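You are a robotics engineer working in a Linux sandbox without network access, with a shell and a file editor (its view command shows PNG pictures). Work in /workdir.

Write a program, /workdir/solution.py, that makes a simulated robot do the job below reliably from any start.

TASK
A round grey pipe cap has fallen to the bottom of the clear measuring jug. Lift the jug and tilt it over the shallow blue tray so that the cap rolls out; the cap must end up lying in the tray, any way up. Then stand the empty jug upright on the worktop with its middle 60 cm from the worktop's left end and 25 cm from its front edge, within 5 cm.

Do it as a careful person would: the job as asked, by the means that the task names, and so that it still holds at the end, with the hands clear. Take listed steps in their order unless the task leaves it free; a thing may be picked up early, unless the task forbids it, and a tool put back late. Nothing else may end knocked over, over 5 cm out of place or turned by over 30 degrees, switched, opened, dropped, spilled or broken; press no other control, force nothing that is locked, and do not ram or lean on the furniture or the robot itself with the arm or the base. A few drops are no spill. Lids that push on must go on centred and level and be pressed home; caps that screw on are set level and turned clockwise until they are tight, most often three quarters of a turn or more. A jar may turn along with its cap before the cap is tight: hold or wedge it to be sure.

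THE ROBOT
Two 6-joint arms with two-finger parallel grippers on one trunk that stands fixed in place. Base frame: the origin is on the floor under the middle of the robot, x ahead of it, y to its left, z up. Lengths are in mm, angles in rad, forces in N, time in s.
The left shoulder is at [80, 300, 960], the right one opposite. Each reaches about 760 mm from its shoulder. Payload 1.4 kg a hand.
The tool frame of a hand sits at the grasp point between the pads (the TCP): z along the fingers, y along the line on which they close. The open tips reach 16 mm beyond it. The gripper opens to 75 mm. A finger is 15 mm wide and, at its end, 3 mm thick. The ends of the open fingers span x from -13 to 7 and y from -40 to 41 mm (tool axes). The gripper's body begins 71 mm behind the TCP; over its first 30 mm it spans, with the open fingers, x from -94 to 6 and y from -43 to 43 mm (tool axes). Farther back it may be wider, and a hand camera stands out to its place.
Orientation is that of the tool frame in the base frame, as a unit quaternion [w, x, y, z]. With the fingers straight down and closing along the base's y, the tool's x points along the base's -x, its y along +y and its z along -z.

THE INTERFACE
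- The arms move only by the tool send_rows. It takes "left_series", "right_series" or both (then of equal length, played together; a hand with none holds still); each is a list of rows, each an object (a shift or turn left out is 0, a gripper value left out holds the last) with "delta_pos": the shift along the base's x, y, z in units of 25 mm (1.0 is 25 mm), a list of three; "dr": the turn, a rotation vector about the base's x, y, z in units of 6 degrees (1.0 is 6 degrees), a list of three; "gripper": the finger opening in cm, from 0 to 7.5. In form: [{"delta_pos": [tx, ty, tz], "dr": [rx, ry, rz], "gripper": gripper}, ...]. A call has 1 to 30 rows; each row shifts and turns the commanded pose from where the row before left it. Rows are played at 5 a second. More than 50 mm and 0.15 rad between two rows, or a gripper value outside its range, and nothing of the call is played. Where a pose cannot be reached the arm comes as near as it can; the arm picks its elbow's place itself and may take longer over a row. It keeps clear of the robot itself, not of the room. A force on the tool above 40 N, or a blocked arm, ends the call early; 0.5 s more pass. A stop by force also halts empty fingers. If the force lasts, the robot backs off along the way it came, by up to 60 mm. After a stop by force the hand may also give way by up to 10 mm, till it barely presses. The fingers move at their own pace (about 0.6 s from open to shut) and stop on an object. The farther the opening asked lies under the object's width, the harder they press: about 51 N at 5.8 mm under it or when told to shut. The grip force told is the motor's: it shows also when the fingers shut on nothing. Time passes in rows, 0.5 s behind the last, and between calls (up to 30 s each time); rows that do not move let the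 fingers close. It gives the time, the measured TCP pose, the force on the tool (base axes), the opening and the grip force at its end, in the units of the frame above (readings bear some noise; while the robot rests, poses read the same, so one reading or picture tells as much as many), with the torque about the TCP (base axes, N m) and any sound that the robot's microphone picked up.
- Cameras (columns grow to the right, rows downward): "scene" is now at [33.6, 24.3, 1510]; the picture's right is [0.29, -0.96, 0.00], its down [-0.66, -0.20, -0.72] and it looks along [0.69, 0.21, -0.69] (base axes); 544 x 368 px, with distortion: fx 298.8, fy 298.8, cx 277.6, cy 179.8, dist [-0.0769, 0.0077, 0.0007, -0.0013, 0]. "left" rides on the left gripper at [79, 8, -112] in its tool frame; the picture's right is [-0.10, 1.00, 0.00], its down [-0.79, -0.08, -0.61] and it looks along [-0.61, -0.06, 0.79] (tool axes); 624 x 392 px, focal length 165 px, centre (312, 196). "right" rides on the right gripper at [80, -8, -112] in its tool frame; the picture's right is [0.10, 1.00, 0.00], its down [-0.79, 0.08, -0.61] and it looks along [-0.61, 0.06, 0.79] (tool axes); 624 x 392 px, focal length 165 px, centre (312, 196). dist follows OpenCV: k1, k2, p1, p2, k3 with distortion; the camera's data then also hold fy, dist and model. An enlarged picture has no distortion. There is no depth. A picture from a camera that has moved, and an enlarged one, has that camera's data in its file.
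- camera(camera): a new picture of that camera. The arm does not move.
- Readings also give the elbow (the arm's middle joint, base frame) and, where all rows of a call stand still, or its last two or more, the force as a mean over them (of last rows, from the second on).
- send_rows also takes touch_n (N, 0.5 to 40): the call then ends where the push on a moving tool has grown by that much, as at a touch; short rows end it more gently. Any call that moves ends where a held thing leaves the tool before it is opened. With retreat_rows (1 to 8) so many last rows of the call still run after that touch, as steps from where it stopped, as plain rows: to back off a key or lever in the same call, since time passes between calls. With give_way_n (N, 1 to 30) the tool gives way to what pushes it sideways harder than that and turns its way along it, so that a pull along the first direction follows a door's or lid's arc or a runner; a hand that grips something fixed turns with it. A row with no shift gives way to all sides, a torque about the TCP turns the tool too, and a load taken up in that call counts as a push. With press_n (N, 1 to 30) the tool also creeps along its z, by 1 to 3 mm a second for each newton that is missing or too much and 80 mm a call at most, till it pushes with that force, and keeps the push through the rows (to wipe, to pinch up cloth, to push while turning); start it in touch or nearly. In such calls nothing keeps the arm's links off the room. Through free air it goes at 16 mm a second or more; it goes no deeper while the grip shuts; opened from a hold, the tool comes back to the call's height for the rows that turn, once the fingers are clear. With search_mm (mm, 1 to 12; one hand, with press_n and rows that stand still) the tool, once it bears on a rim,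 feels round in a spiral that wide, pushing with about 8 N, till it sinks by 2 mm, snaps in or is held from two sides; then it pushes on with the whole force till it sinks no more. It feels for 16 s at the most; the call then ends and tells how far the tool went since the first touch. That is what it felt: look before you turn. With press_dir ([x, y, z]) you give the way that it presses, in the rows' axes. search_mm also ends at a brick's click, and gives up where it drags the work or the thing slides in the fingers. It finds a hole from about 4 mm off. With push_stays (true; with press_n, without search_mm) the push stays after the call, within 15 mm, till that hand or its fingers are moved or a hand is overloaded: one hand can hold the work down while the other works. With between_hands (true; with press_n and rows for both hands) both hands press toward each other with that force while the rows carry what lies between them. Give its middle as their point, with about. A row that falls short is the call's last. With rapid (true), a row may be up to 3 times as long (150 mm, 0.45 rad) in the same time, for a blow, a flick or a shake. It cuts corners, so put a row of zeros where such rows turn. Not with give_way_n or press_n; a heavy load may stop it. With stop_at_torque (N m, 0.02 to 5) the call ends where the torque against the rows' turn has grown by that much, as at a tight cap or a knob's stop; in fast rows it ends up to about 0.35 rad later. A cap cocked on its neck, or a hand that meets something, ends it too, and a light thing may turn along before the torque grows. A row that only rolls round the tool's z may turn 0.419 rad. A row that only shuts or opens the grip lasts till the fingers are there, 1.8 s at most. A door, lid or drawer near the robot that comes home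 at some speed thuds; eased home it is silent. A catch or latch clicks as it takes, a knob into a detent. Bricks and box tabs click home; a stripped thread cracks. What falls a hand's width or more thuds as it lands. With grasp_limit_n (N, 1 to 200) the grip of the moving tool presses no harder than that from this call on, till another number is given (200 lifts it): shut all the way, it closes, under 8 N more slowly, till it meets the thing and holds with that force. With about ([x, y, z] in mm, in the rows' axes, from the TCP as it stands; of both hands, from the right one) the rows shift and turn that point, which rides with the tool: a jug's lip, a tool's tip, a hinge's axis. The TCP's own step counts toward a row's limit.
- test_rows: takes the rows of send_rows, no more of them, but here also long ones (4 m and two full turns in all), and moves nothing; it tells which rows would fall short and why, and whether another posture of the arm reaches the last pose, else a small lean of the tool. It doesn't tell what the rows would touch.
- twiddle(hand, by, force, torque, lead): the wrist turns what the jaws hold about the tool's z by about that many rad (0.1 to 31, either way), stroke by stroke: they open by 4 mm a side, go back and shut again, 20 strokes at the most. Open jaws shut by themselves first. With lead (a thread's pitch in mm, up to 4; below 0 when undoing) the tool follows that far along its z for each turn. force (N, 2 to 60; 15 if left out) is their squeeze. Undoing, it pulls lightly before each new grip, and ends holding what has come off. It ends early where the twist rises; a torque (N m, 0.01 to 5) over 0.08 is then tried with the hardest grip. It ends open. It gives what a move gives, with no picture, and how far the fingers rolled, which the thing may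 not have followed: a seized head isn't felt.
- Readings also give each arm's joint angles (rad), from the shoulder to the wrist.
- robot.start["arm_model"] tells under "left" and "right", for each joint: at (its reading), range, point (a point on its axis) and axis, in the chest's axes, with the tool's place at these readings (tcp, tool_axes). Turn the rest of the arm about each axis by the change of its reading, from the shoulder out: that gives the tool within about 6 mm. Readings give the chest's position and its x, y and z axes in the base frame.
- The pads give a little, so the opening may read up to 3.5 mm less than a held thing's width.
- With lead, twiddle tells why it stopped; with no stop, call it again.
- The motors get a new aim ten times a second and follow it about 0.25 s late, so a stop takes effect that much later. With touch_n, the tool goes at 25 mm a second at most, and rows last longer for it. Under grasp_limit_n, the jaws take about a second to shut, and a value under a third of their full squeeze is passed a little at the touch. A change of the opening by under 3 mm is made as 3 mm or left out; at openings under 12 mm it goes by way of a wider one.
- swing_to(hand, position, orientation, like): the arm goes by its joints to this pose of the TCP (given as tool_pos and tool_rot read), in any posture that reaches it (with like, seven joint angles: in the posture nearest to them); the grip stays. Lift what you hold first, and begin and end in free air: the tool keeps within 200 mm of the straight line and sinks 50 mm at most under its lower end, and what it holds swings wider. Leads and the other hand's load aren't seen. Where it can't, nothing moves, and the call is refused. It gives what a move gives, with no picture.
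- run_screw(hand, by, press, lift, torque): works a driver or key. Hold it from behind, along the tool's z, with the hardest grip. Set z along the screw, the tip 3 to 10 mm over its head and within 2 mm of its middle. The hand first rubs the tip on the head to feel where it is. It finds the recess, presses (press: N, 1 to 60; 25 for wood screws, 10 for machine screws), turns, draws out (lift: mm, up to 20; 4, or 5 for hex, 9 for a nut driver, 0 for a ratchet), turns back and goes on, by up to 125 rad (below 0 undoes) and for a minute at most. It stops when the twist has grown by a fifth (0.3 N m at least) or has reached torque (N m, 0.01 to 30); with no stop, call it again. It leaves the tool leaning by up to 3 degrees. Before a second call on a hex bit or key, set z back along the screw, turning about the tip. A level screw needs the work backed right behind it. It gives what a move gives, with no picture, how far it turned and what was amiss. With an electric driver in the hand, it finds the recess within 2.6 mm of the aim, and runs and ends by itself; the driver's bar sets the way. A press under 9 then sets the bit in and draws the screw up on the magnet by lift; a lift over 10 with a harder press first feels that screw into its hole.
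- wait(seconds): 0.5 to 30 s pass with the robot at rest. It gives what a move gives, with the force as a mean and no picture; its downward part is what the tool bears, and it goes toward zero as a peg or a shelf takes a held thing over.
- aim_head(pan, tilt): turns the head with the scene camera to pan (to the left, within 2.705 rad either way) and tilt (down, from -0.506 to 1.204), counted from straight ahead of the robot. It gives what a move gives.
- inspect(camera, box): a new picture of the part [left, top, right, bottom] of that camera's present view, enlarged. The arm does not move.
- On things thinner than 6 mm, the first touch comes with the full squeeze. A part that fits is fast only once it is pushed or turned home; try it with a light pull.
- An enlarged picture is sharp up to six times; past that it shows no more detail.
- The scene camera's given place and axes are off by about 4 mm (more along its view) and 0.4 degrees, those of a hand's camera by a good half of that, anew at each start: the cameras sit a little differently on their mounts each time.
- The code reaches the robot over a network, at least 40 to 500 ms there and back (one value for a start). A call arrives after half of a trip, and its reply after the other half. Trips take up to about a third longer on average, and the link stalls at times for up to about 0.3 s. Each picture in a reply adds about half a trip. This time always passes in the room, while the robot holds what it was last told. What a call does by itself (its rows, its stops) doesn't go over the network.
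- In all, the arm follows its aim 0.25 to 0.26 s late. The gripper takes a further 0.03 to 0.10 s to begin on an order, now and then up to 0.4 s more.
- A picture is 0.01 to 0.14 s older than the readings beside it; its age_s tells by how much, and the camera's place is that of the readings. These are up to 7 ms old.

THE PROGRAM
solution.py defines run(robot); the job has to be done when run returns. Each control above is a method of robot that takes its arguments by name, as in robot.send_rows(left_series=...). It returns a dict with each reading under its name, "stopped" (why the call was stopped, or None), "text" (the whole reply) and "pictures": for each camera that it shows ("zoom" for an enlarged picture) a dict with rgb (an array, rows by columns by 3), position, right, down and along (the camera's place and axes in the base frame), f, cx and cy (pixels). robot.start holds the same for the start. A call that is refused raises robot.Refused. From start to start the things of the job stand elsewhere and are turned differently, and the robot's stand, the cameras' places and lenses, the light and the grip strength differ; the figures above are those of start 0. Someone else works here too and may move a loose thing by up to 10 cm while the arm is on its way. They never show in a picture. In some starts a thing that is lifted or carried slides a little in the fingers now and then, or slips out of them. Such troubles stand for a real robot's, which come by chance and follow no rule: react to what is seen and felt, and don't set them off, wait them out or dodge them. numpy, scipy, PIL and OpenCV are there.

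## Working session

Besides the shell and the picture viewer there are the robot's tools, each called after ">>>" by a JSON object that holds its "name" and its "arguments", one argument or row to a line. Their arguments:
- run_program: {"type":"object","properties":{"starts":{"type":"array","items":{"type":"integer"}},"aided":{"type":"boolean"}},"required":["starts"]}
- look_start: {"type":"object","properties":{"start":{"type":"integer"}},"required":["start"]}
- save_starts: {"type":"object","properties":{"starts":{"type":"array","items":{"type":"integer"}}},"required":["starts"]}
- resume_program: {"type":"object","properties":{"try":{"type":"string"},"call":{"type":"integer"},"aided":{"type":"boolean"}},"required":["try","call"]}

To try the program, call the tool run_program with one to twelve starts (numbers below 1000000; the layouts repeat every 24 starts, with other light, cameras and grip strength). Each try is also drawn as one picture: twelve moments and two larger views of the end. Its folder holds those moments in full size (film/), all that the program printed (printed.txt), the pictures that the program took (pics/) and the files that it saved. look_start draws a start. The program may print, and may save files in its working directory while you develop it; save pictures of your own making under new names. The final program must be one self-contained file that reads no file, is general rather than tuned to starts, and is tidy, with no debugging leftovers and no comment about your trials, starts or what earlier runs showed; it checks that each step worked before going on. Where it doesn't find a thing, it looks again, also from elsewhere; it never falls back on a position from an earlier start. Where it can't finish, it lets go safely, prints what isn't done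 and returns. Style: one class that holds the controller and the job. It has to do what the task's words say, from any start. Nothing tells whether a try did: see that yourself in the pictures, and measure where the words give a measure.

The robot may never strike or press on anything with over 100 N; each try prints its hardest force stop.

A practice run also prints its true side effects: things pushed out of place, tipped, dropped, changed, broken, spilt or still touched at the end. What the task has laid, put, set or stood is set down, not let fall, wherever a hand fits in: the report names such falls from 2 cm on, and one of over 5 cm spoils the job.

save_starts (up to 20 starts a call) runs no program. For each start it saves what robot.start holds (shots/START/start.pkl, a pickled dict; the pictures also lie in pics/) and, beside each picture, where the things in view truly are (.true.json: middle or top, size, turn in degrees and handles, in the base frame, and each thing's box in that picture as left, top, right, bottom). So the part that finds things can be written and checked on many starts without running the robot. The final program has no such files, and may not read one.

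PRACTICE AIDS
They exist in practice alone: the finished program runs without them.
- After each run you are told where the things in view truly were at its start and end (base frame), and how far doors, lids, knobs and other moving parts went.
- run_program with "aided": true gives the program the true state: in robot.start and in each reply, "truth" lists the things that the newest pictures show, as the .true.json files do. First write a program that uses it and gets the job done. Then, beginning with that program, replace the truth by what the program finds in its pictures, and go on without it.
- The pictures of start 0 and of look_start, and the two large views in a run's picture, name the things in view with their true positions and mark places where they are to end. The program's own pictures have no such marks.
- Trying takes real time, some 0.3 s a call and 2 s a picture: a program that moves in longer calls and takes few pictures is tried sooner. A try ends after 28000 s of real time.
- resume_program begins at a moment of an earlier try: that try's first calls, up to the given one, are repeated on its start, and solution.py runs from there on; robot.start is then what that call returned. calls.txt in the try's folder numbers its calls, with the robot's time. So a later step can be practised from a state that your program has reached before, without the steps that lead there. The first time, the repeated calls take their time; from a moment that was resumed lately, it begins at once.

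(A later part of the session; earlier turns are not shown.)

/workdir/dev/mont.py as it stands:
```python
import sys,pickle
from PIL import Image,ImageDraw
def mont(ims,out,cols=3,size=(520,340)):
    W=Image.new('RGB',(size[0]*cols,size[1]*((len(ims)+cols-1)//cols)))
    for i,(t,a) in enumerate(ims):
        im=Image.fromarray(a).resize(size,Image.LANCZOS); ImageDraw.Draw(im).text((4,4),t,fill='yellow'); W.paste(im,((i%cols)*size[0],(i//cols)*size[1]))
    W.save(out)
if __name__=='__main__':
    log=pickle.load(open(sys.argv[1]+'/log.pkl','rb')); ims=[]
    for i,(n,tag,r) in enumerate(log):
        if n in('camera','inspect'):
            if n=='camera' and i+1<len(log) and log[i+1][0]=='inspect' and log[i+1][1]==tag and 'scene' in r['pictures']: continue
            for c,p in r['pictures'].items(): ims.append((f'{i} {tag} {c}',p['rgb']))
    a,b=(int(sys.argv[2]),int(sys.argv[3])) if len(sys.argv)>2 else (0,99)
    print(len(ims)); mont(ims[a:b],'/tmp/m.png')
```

View /tmp/m.png

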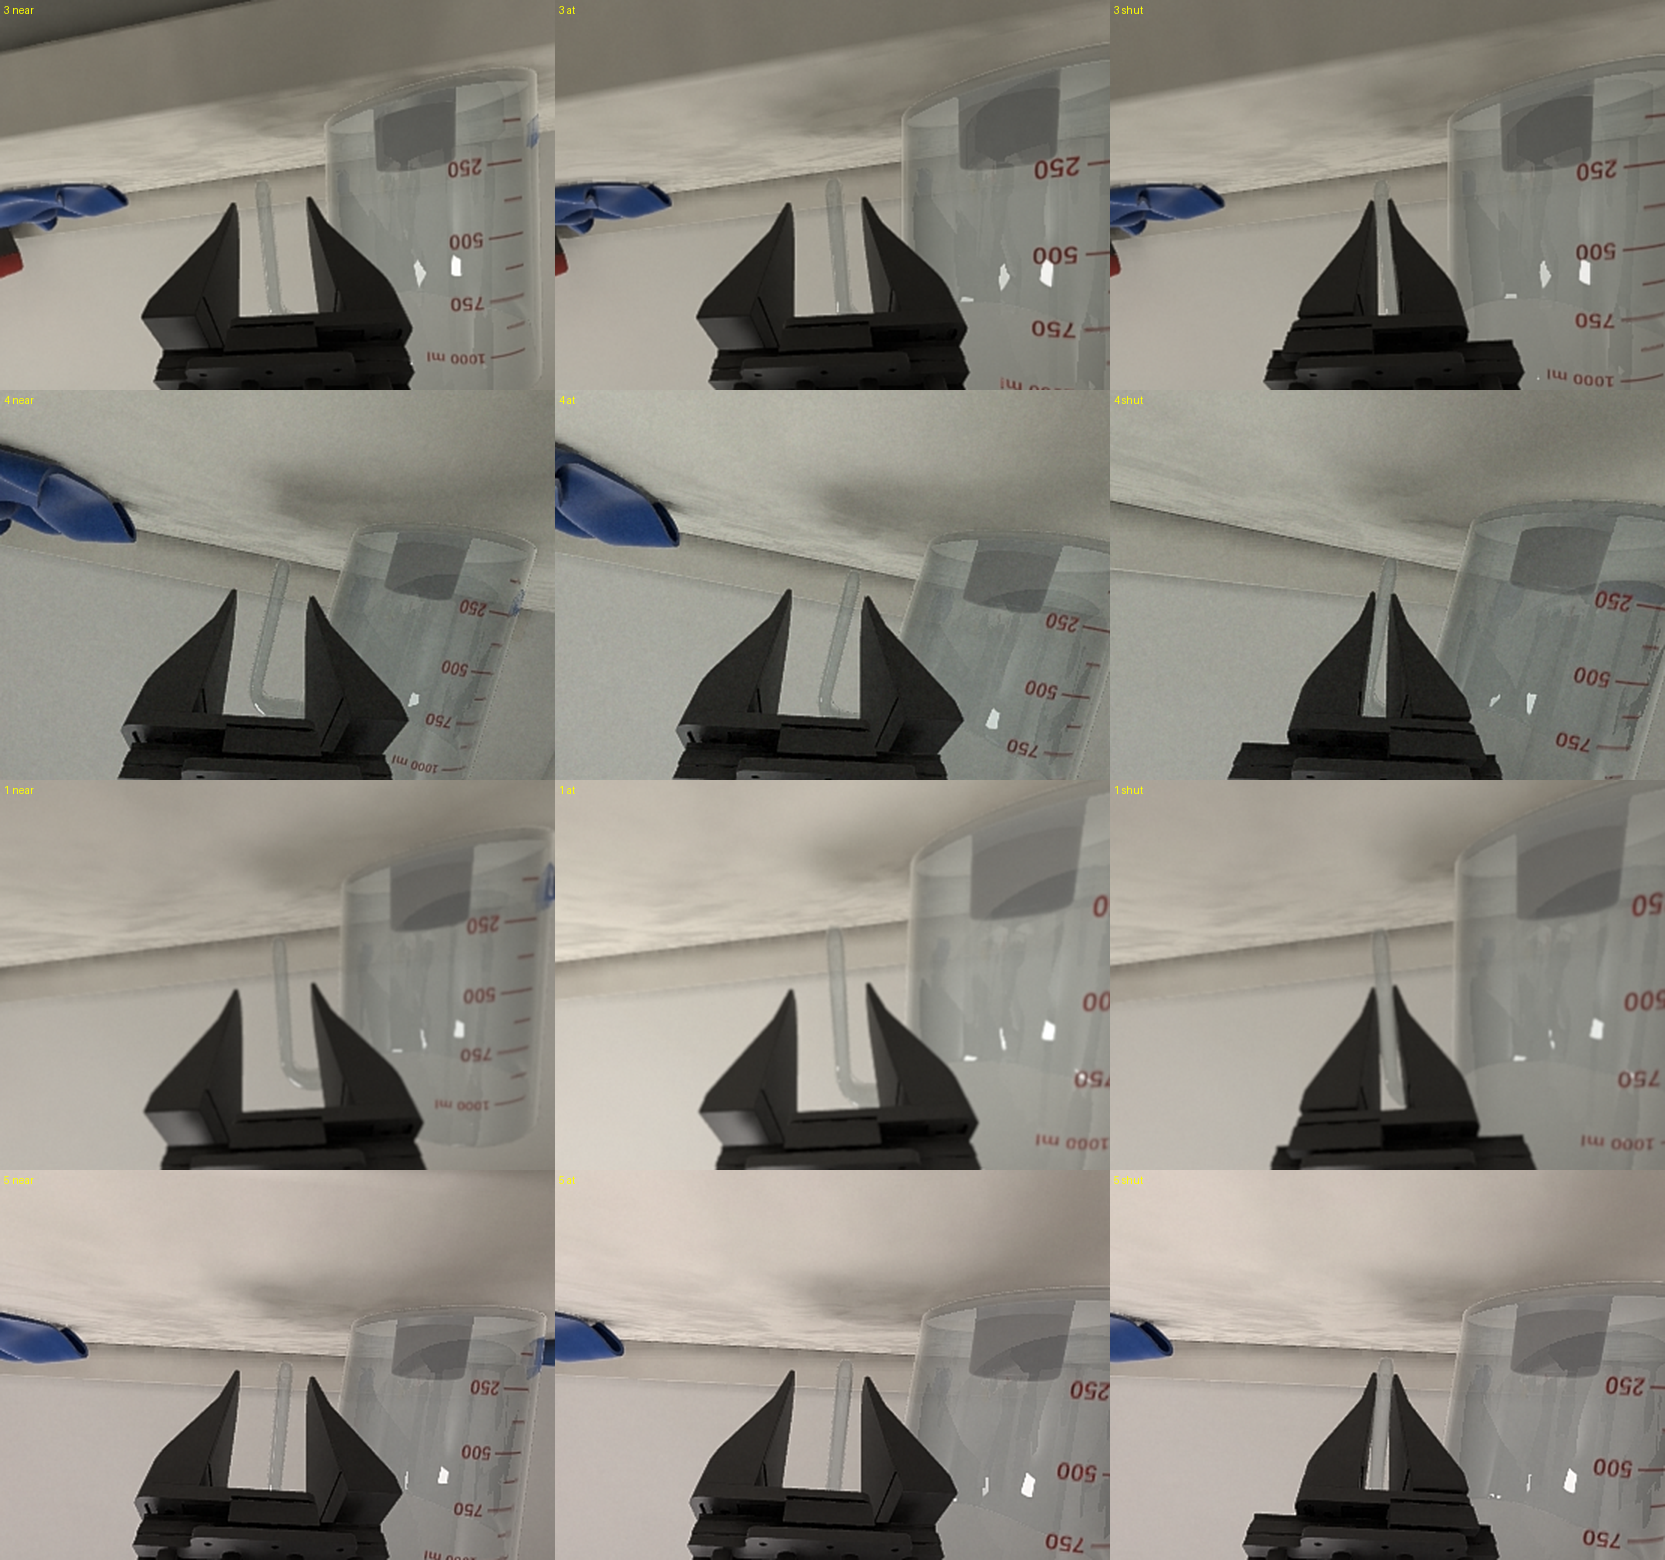

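```bash
cd /workdir && python - <<'E'
import sys,pickle; sys.path.insert(0,'/workdir/dev')
from mont import mont
ims=[]
for s in (2,1,11,6):
    D=pickle.load(open(f'/workdir/runs/008_start{s}/data.pkl','rb'))
    t=[x for x in D[0]['truth'] if 'tray' in x['name']][0]; print(s,t)
    d=[d for d in D if d['tag']=='t88'][:2]+[d for d in D if d['tag']=='out'][:1]
    for x in d: ims.append((f"{s} {x['tag']}",x['pic']['rgb']))
mont(ims,'/tmp/m.png',3,(560,360))
E
grep -h -E "^[0-9]+ t1[0-9][0-9]|^pour" runs/008_start{1,5,6,7,9,10,11,12,13}/log.txt | cut -c1-130
```

```text
2 {'name': 'blue parts tray', 'centre': [533.0, 137.0, 916.0], 'size': [170.0, 120.0, 20.0], 'yaw': 40.0, 'tilt': 0, 'foot_top_z': [906.0, 926.0]}
1 {'name': 'blue parts tray', 'centre': [560.0, 232.0, 916.0], 'size': [170.0, 120.0, 20.0], 'yaw': -157.0, 'tilt': 0, 'foot_top_z': [906.0, 926.0]}
11 {'name': 'blue parts tray', 'centre': [495.0, 236.0, 916.0], 'size': [170.0, 120.0, 20.0], 'yaw': -146.0, 'tilt': 0, 'foot_top_z': [906.0, 926.0]}
6 {'name': 'blue parts tray', 'centre': [585.0, 316.0, 916.0], 'size': [170.0, 120.0, 20.0], 'yaw': -166.0, 'tilt': 0, 'foot_top_z': [906.0, 926.0]}
pour 2.4865283749486204 [270. 320.]
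52 t100 9.4 ([611.0, 167.0, 1039.0], 135.0, 101) cap ([647.0, 121.0, 1006.0], 106) pred-true [-1.  1.  0.] tilt 100
54 t104 9.4 ([611.0, 174.0, 1046.0], 136.0, 106) cap ([580.0, 233.0, 932.0], 143) pred-true [-1.  1. -0.] tilt 105
pour 2.030904798573924 [310. 350.]
50 t100 9.8 ([562.0, 6.0, 1005.0], 126.0, 97) cap ([614.0, -12.0, 969.0], 102) pred-true [ 5.  9. 33.] tilt 100
51 t104 9.8 ([557.0, 11.0, 1008.0], 139.0, 100) cap ([612.0, -5.0, 975.0], 105) pred-true [ 4. 10. 34.] tilt 104
53 t108 9.8 ([551.0, 17.0, 1011.0], 148.0, 104) cap ([477.0, 58.0, 931.0], 90) pred-true [ 3. 11. 35.] tilt 108
pour 2.0079914188188877 [280. 320.]
50 t100 9.3 ([635.0, 256.0, 1041.0], 134.0, 103) cap ([669.0, 215.0, 1009.0], 107) pred-true [ 2. -1. -3.] tilt 99
52 t104 9.3 ([634.0, 264.0, 1051.0], 136.0, 108) cap ([553.0, 337.0, 926.0], 180) pred-true [ 2. -2. -3.] tilt 105
pour 2.2000908792212943 [280. 320.]
52 t100 9.2 ([625.0, 258.0, 1039.0], 130.0, 102) cap ([662.0, 213.0, 1009.0], 107) pred-true [-0. -1.  2.] tilt 100
53 t104 9.2 ([622.0, 266.0, 1042.0], 132.0, 106) cap ([638.0, 248.0, 1002.0], 116) pred-true [ 1. -1.  1.] tilt 104
55 t108 9.2 ([619.0, 275.0, 1050.0], 136.0, 110) cap ([588.0, 358.0, 931.0], 90) pred-true [ 0. -2.  1.] tilt 109
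pour 1.965486977516804 [290. 350.]
60 t100 8.4 ([640.0, 85.0, 1039.0], 160.0, 104) cap ([612.0, 99.0, 977.0], 116) pred-true [-3. -6.  1.] tilt 100
62 t104 8.4 ([634.0, 96.0, 1046.0], 163.0, 107) cap ([568.0, 116.0, 931.0], 90) pred-true [-2. -7. -1.] tilt 104
pour 1.7534453149499383 [270. 350.]
89 t100 7.6 ([665.0, 114.0, 1008.0], 128.0, 99) cap ([714.0, 87.0, 974.0], 104) pred-true [ 5. -8. 29.] tilt 101
92 t104 7.6 ([661.0, 120.0, 1008.0], 134.0, 101) cap ([714.0, 97.0, 977.0], 106) pred-true [ 6. -5. 31.] tilt 104
94 t108 7.6 ([656.0, 129.0, 1012.0], 144.0, 105) cap ([563.0, 149.0, 926.0], 180) pred-true [ 6. -4. 32.] tilt 109
pour 2.230738401030516 [280. 310.]
46 t100 9.2 ([546.0, 163.0, 1039.0], 126.0, 104) cap ([514.0, 209.0, 967.0], 130) pred-true [-7.  4.  2.] tilt 100
48 t104 9.2 ([545.0, 171.0, 1042.0], 127.0, 108) cap ([476.0, 270.0, 934.0], 28) pred-true [-8.  3.  2.] tilt 104
pour 1.5569147616091754 [270. 370.]
47 t100 9.4 ([576.0, 205.0, 1017.0], 152.0, 99) cap ([631.0, 191.0, 983.0], 103) pred-true [ 1.  1. 17.] tilt 99
49 t104 9.4 ([572.0, 214.0, 1023.0], 164.0, 103) cap ([628.0, 206.0, 992.0], 107) pred-true [ 1.  1. 18.] tilt 103
51 t108 9.4 ([565.0, 223.0, 1034.0], 176.0, 107) cap ([431.0, 217.0, 931.0], 90) pred-true [ 1.  1. 18.] tilt 108
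pour 2.369839142667472 [280. 370.]
67 t100 9.2 ([628.0, 106.0, 1042.0], 173.0, 102) cap ([599.0, 115.0, 980.0], 111) pred-true [-1. -5. -5.] tilt 100
70 t104 9.2 ([621.0, 118.0, 1054.0], 178.0, 107) cap ([555.0, 56.0, 931.0], 90) pred-true [ 1. -7. -5.] tilt 104
```

View /tmp/m.png

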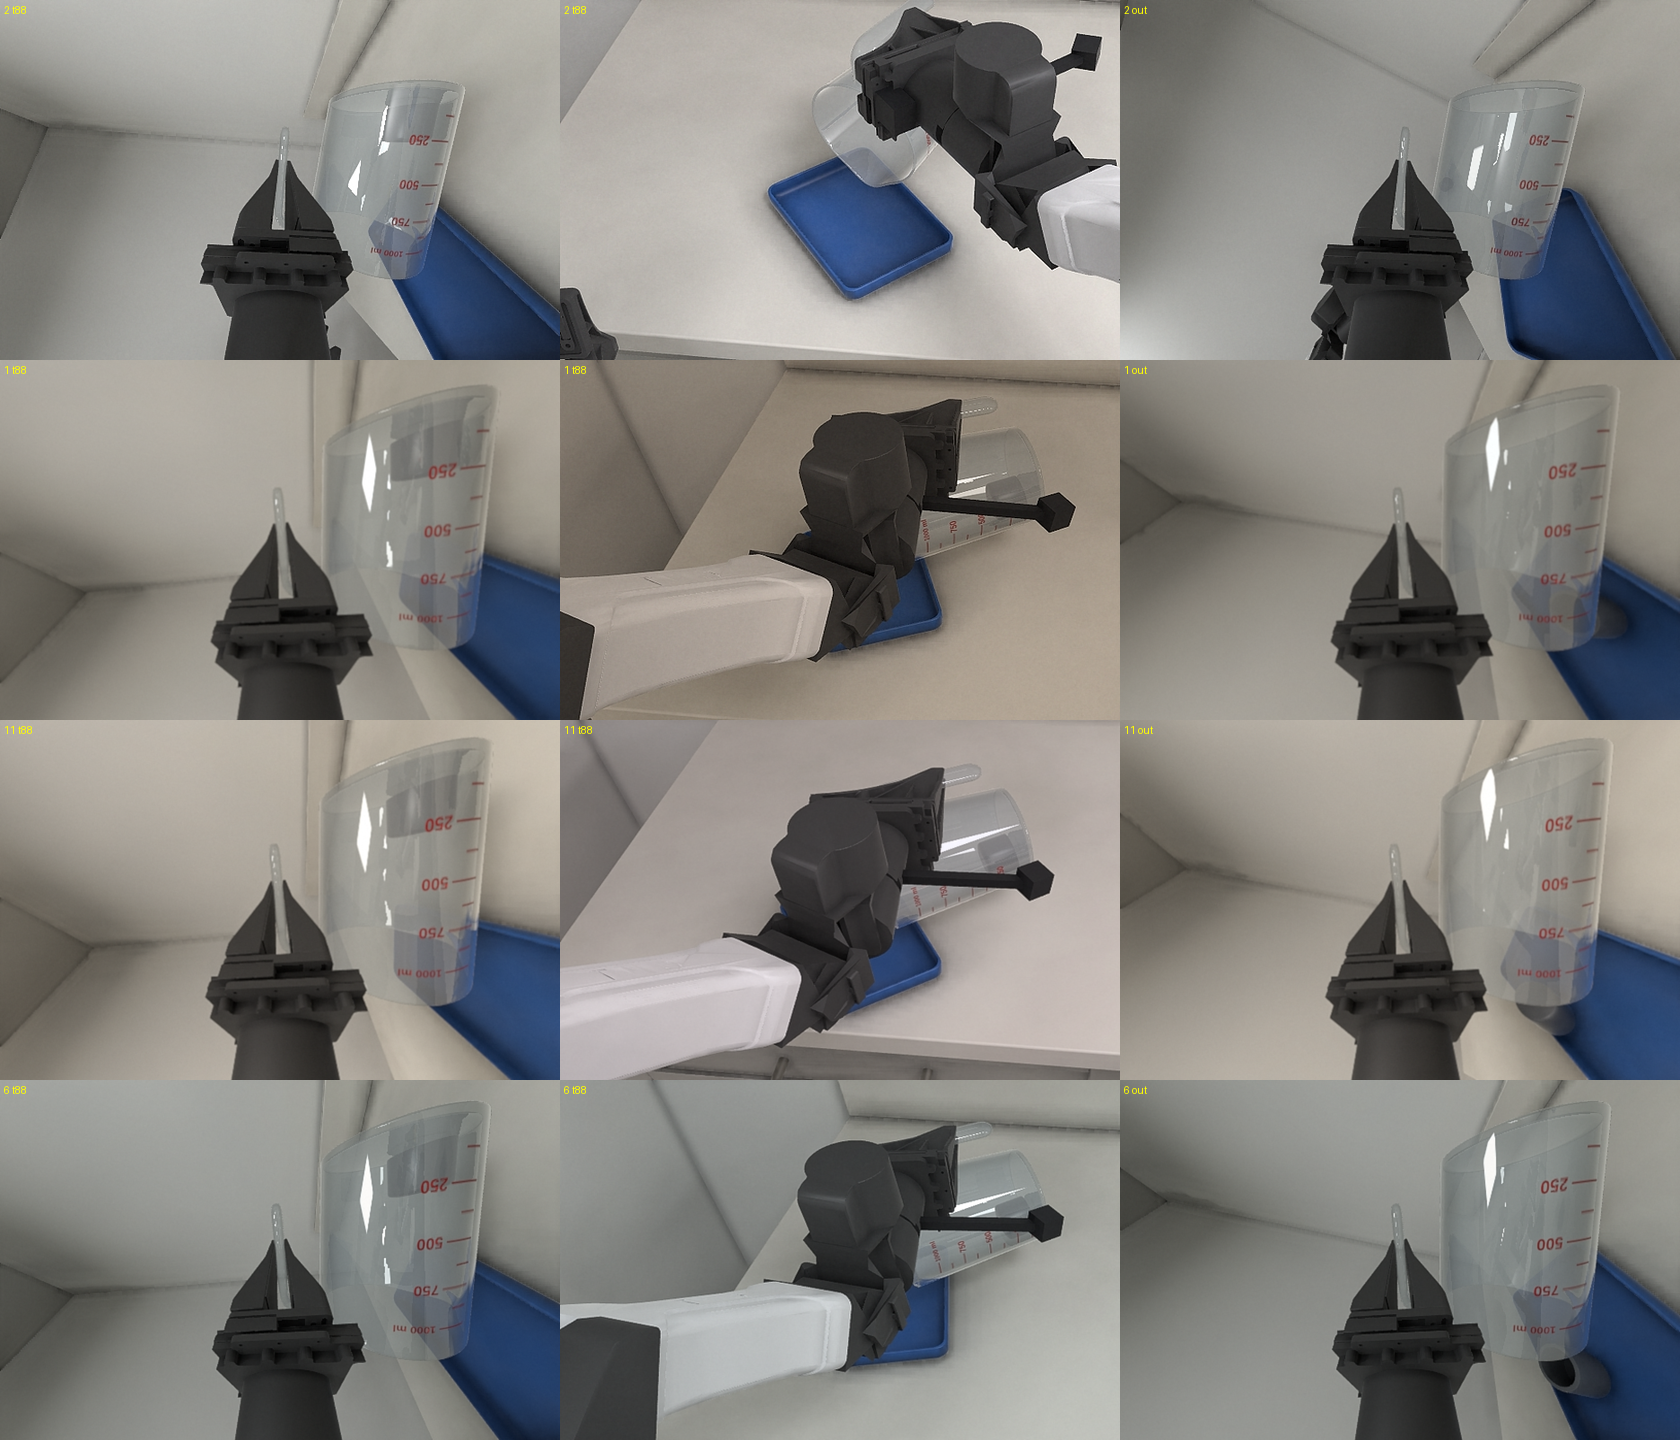

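```bash
cd /workdir && for s in 5 12; do echo == $s; cut -c1-170 runs/008_start$s/log.txt | sed 's/cap (.*) pred/pred/' ; done; python - <<'E'
import sys,pickle; sys.path.insert(0,'/workdir/dev')
from mont import mont
ims=[]
for s in (5,12,10):
    D=pickle.load(open(f'/workdir/runs/008_start{s}/data.pkl','rb'))
    k=[i for i,d in enumerate(D) if d['tag']=='t88'][0]
    sh=[d for d in D[:k] if d['tag']=='shut'][-1]
    for x in [sh,D[k],D[k+1]]: ims.append((f"{s} {x['tag']}",x['pic']['rgb']))
mont(ims,'/tmp/m.png',3,(560,360))
E
```

```text
== 5
12 look None ([498.0, -165.0, 978.0], -90.0, 0) cap ([498.0, -150.0, 926.0], 0) 
grip right 1
16 staging 42.1 ([498.0, -165.0, 978.0], -90.0, 0) cap ([498.0, -150.0, 926.0], 0) 
20 close 42.1 ([498.0, -165.0, 978.0], -90.0, 0) cap ([498.0, -150.0, 926.0], 0) 
24 at 42.1 ([504.0, -162.0, 978.0], -85.0, 0) cap ([503.0, -148.0, 926.0], 0) 
26 shut 9.8 ([505.0, -169.0, 979.0], -86.0, 0) pred-true [ 0. -0. -0.] tilt 0
28 lift 9.8 ([500.0, -171.0, 992.0], -86.0, 4) pred-true [-0. -0.  0.] tilt 4
30 lifted 9.8 ([506.0, -170.0, 1002.0], -86.0, 0) pred-true [0. 1. 2.] tilt 0
pour 2.030904798573924 [310. 350.]
32 carry 9.8 ([556.0, -133.0, 1011.0], -69.0, 3) pred-true [-0.  2. -1.] tilt 2
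34 carry 9.8 ([611.0, -102.0, 1020.0], -50.0, 4) pred-true [ 0.  5. -6.] tilt 1
36 tilt 9.8 ([610.0, -95.0, 1006.0], -43.0, 25) pred-true [8. 3. 4.] tilt 29
39 tilt 9.8 ([599.0, -54.0, 998.0], -30.0, 56) pred-true [11.  3. 18.] tilt 60
41 tilt 9.8 ([573.0, -6.0, 1002.0], 13.0, 84) pred-true [ 8.  7. 30.] tilt 88
44 88 9.8 ([572.0, -6.0, 1002.0], 13.0, 86) pred-true [ 8.  6. 30.] tilt 89
46 t92 9.8 ([570.0, -2.0, 1004.0], 54.0, 89) pred-true [ 7.  6. 30.] tilt 92
48 t96 9.8 ([566.0, 2.0, 1005.0], 108.0, 93) pred-true [ 6.  8. 32.] tilt 97
50 t100 9.8 ([562.0, 6.0, 1005.0], 126.0, 97) pred-true [ 5.  9. 33.] tilt 100
51 t104 9.8 ([557.0, 11.0, 1008.0], 139.0, 100) pred-true [ 4. 10. 34.] tilt 104
53 t108 9.8 ([551.0, 17.0, 1011.0], 148.0, 104) pred-true [ 3. 11. 35.] tilt 108
56 back 9.8 ([568.0, -14.0, 1000.0], -6.0, 76) pred-true [12.  3. 24.] tilt 79
59 back 9.8 ([604.0, -81.0, 1016.0], -40.0, 37) pred-true [11. -2.  7.] tilt 40
62 back 9.8 ([611.0, -103.0, 1048.0], -52.0, 3) pred-true [ 1.  5. -5.] tilt 1
stand 2.6679447070528863 [ 626.         -193.07179677] -59.999999999999986
64 carry 9.8 ([624.0, -153.0, 1006.0], -56.0, 4) pred-true [ 1.  3. -5.] tilt 1
65 carry 9.8 ([631.0, -209.0, 1000.0], -60.0, 4) pred-true [ 0.  4. -4.] tilt 1
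67 hover 9.4 ([634.0, -209.0, 1008.0], -61.0, 3) pred-true [ 1.  2. -5.] tilt 0
lead [array([ 1.71,  2.39, 18.35]), array([ 0.01, -0.04,  0.01])]
70 down 9.4 ([633.0, -210.0, 980.0], -61.0, 3) pred-true [ 0.  2. -5.] tilt 1
  read-rest [array([-0.56, -1.98, -3.4 ]), array([-0.01,  0.01, -0.01])]
72 open 41.3 ([631.0, -205.0, 978.0], -59.0, 0) cap ([472.0, 60.0, 931.0], 90) 
  read-rest [array([ 0.94, -1.88, -1.7 ]), array([-0.01, -0.  , -0.  ])]
76 away 41.3 ([631.0, -205.0, 978.0], -59.0, 0) cap ([472.0, 60.0, 931.0], 90) 
78 look None ([631.0, -205.0, 978.0], -59.0, 0) cap ([472.0, 60.0, 931.0], 90) 
DONE
== 12
11 look None ([477.0, -115.0, 978.0], -90.0, 0) cap ([477.0, -100.0, 926.0], 0) 
grip right 1
14 staging 42.0 ([477.0, -115.0, 978.0], -90.0, 0) cap ([477.0, -100.0, 926.0], 0) 
16 close 42.0 ([477.0, -115.0, 978.0], -90.0, 0) cap ([477.0, -100.0, 926.0], 0) 
22 at 42.0 ([479.0, -113.0, 978.0], -89.0, 0) cap ([479.0, -99.0, 926.0], 0) 
24 shut 9.4 ([479.0, -117.0, 979.0], -89.0, 0) pred-true [ 0. -0. -0.] tilt 0
26 lift 9.4 ([471.0, -120.0, 986.0], -89.0, 5) pred-true [ 0. -1.  2.] tilt 5
27 lifted 9.4 ([479.0, -118.0, 1000.0], -89.0, 2) pred-true [-1.  0.  1.] tilt 1
pour 1.5569147616091754 [270. 370.]
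28 carry 9.4 ([491.0, -43.0, 1006.0], -89.0, 2) pred-true [-1.  2.  2.] tilt 2
30 carry 9.4 ([500.0, 36.0, 1002.0], -90.0, 1) pred-true [-3.  3.  3.] tilt 1
32 tilt 9.4 ([525.0, 44.0, 1020.0], -82.0, 30) pred-true [-2.  1.  5.] tilt 29
35 tilt 9.4 ([570.0, 91.0, 1007.0], -59.0, 60) pred-true [-2.  1.  9.] tilt 59
38 tilt 9.4 ([584.0, 174.0, 1009.0], 4.0, 86) pred-true [-1.  2. 13.] tilt 86
40 88 9.4 ([586.0, 170.0, 1003.0], 25.0, 88) pred-true [-2.  2. 14.] tilt 88
42 t92 9.4 ([581.0, 183.0, 1007.0], 85.0, 91) pred-true [ 0.  2. 16.] tilt 91
45 t96 9.4 ([578.0, 198.0, 1017.0], 140.0, 95) pred-true [ 1.  1. 16.] tilt 95
47 t100 9.4 ([576.0, 205.0, 1017.0], 152.0, 99) pred-true [ 1.  1. 17.] tilt 99
49 t104 9.4 ([572.0, 214.0, 1023.0], 164.0, 103) pred-true [ 1.  1. 18.] tilt 103
51 t108 9.4 ([565.0, 223.0, 1034.0], 176.0, 107) pred-true [ 1.  1. 18.] tilt 108
54 back 9.4 ([587.0, 140.0, 1023.0], -7.0, 85) pred-true [-1. -1. 14.] tilt 84
58 back 9.4 ([536.0, 56.0, 1043.0], -79.0, 43) pred-true [-0. -3.  7.] tilt 42
61 back 9.4 ([496.0, 33.0, 1002.0], -91.0, 4) pred-true [-0.  0.  4.] tilt 3
stand 3.173051608840524 [ 680. -142.] -90.00000000000001
62 carry 9.4 ([552.0, -35.0, 1004.0], -92.0, 1) pred-true [0. 0. 3.] tilt 2
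64 carry 9.4 ([619.0, -91.0, 1004.0], -90.0, 0) pred-true [-0. -1.  1.] tilt 1
66 carry 9.4 ([681.0, -156.0, 1003.0], -90.0, 0) pred-true [-0. -0.  2.] tilt 1
66 hover 9.4 ([681.0, -156.0, 1003.0], -90.0, 0) pred-true [-0. -0.  2.] tilt 1
lead [array([ 8.58,  3.41, 18.64]), array([ 0.02, -0.05,  0.  ])]
69 down 9.4 ([679.0, -156.0, 979.0], -90.0, 1) pred-true [ 0. -1.  1.] tilt 0
  read-rest [array([-0.83, -0.19,  1.2 ]), array([-0.,  0.,  0.])]
71 open 42.3 ([680.0, -153.0, 978.0], -90.0, 0) cap ([431.0, 217.0, 931.0], 90) 
  read-rest [array([-0.73, -0.19,  1.5 ]), array([-0.,  0.,  0.])]
74 away 42.3 ([680.0, -153.0, 978.0], -90.0, 0) cap ([431.0, 217.0, 931.0], 90) 
76 look None ([680.0, -153.0, 978.0], -90.0, 0) cap ([431.0, 217.0, 931.0], 90) 
DONE
```

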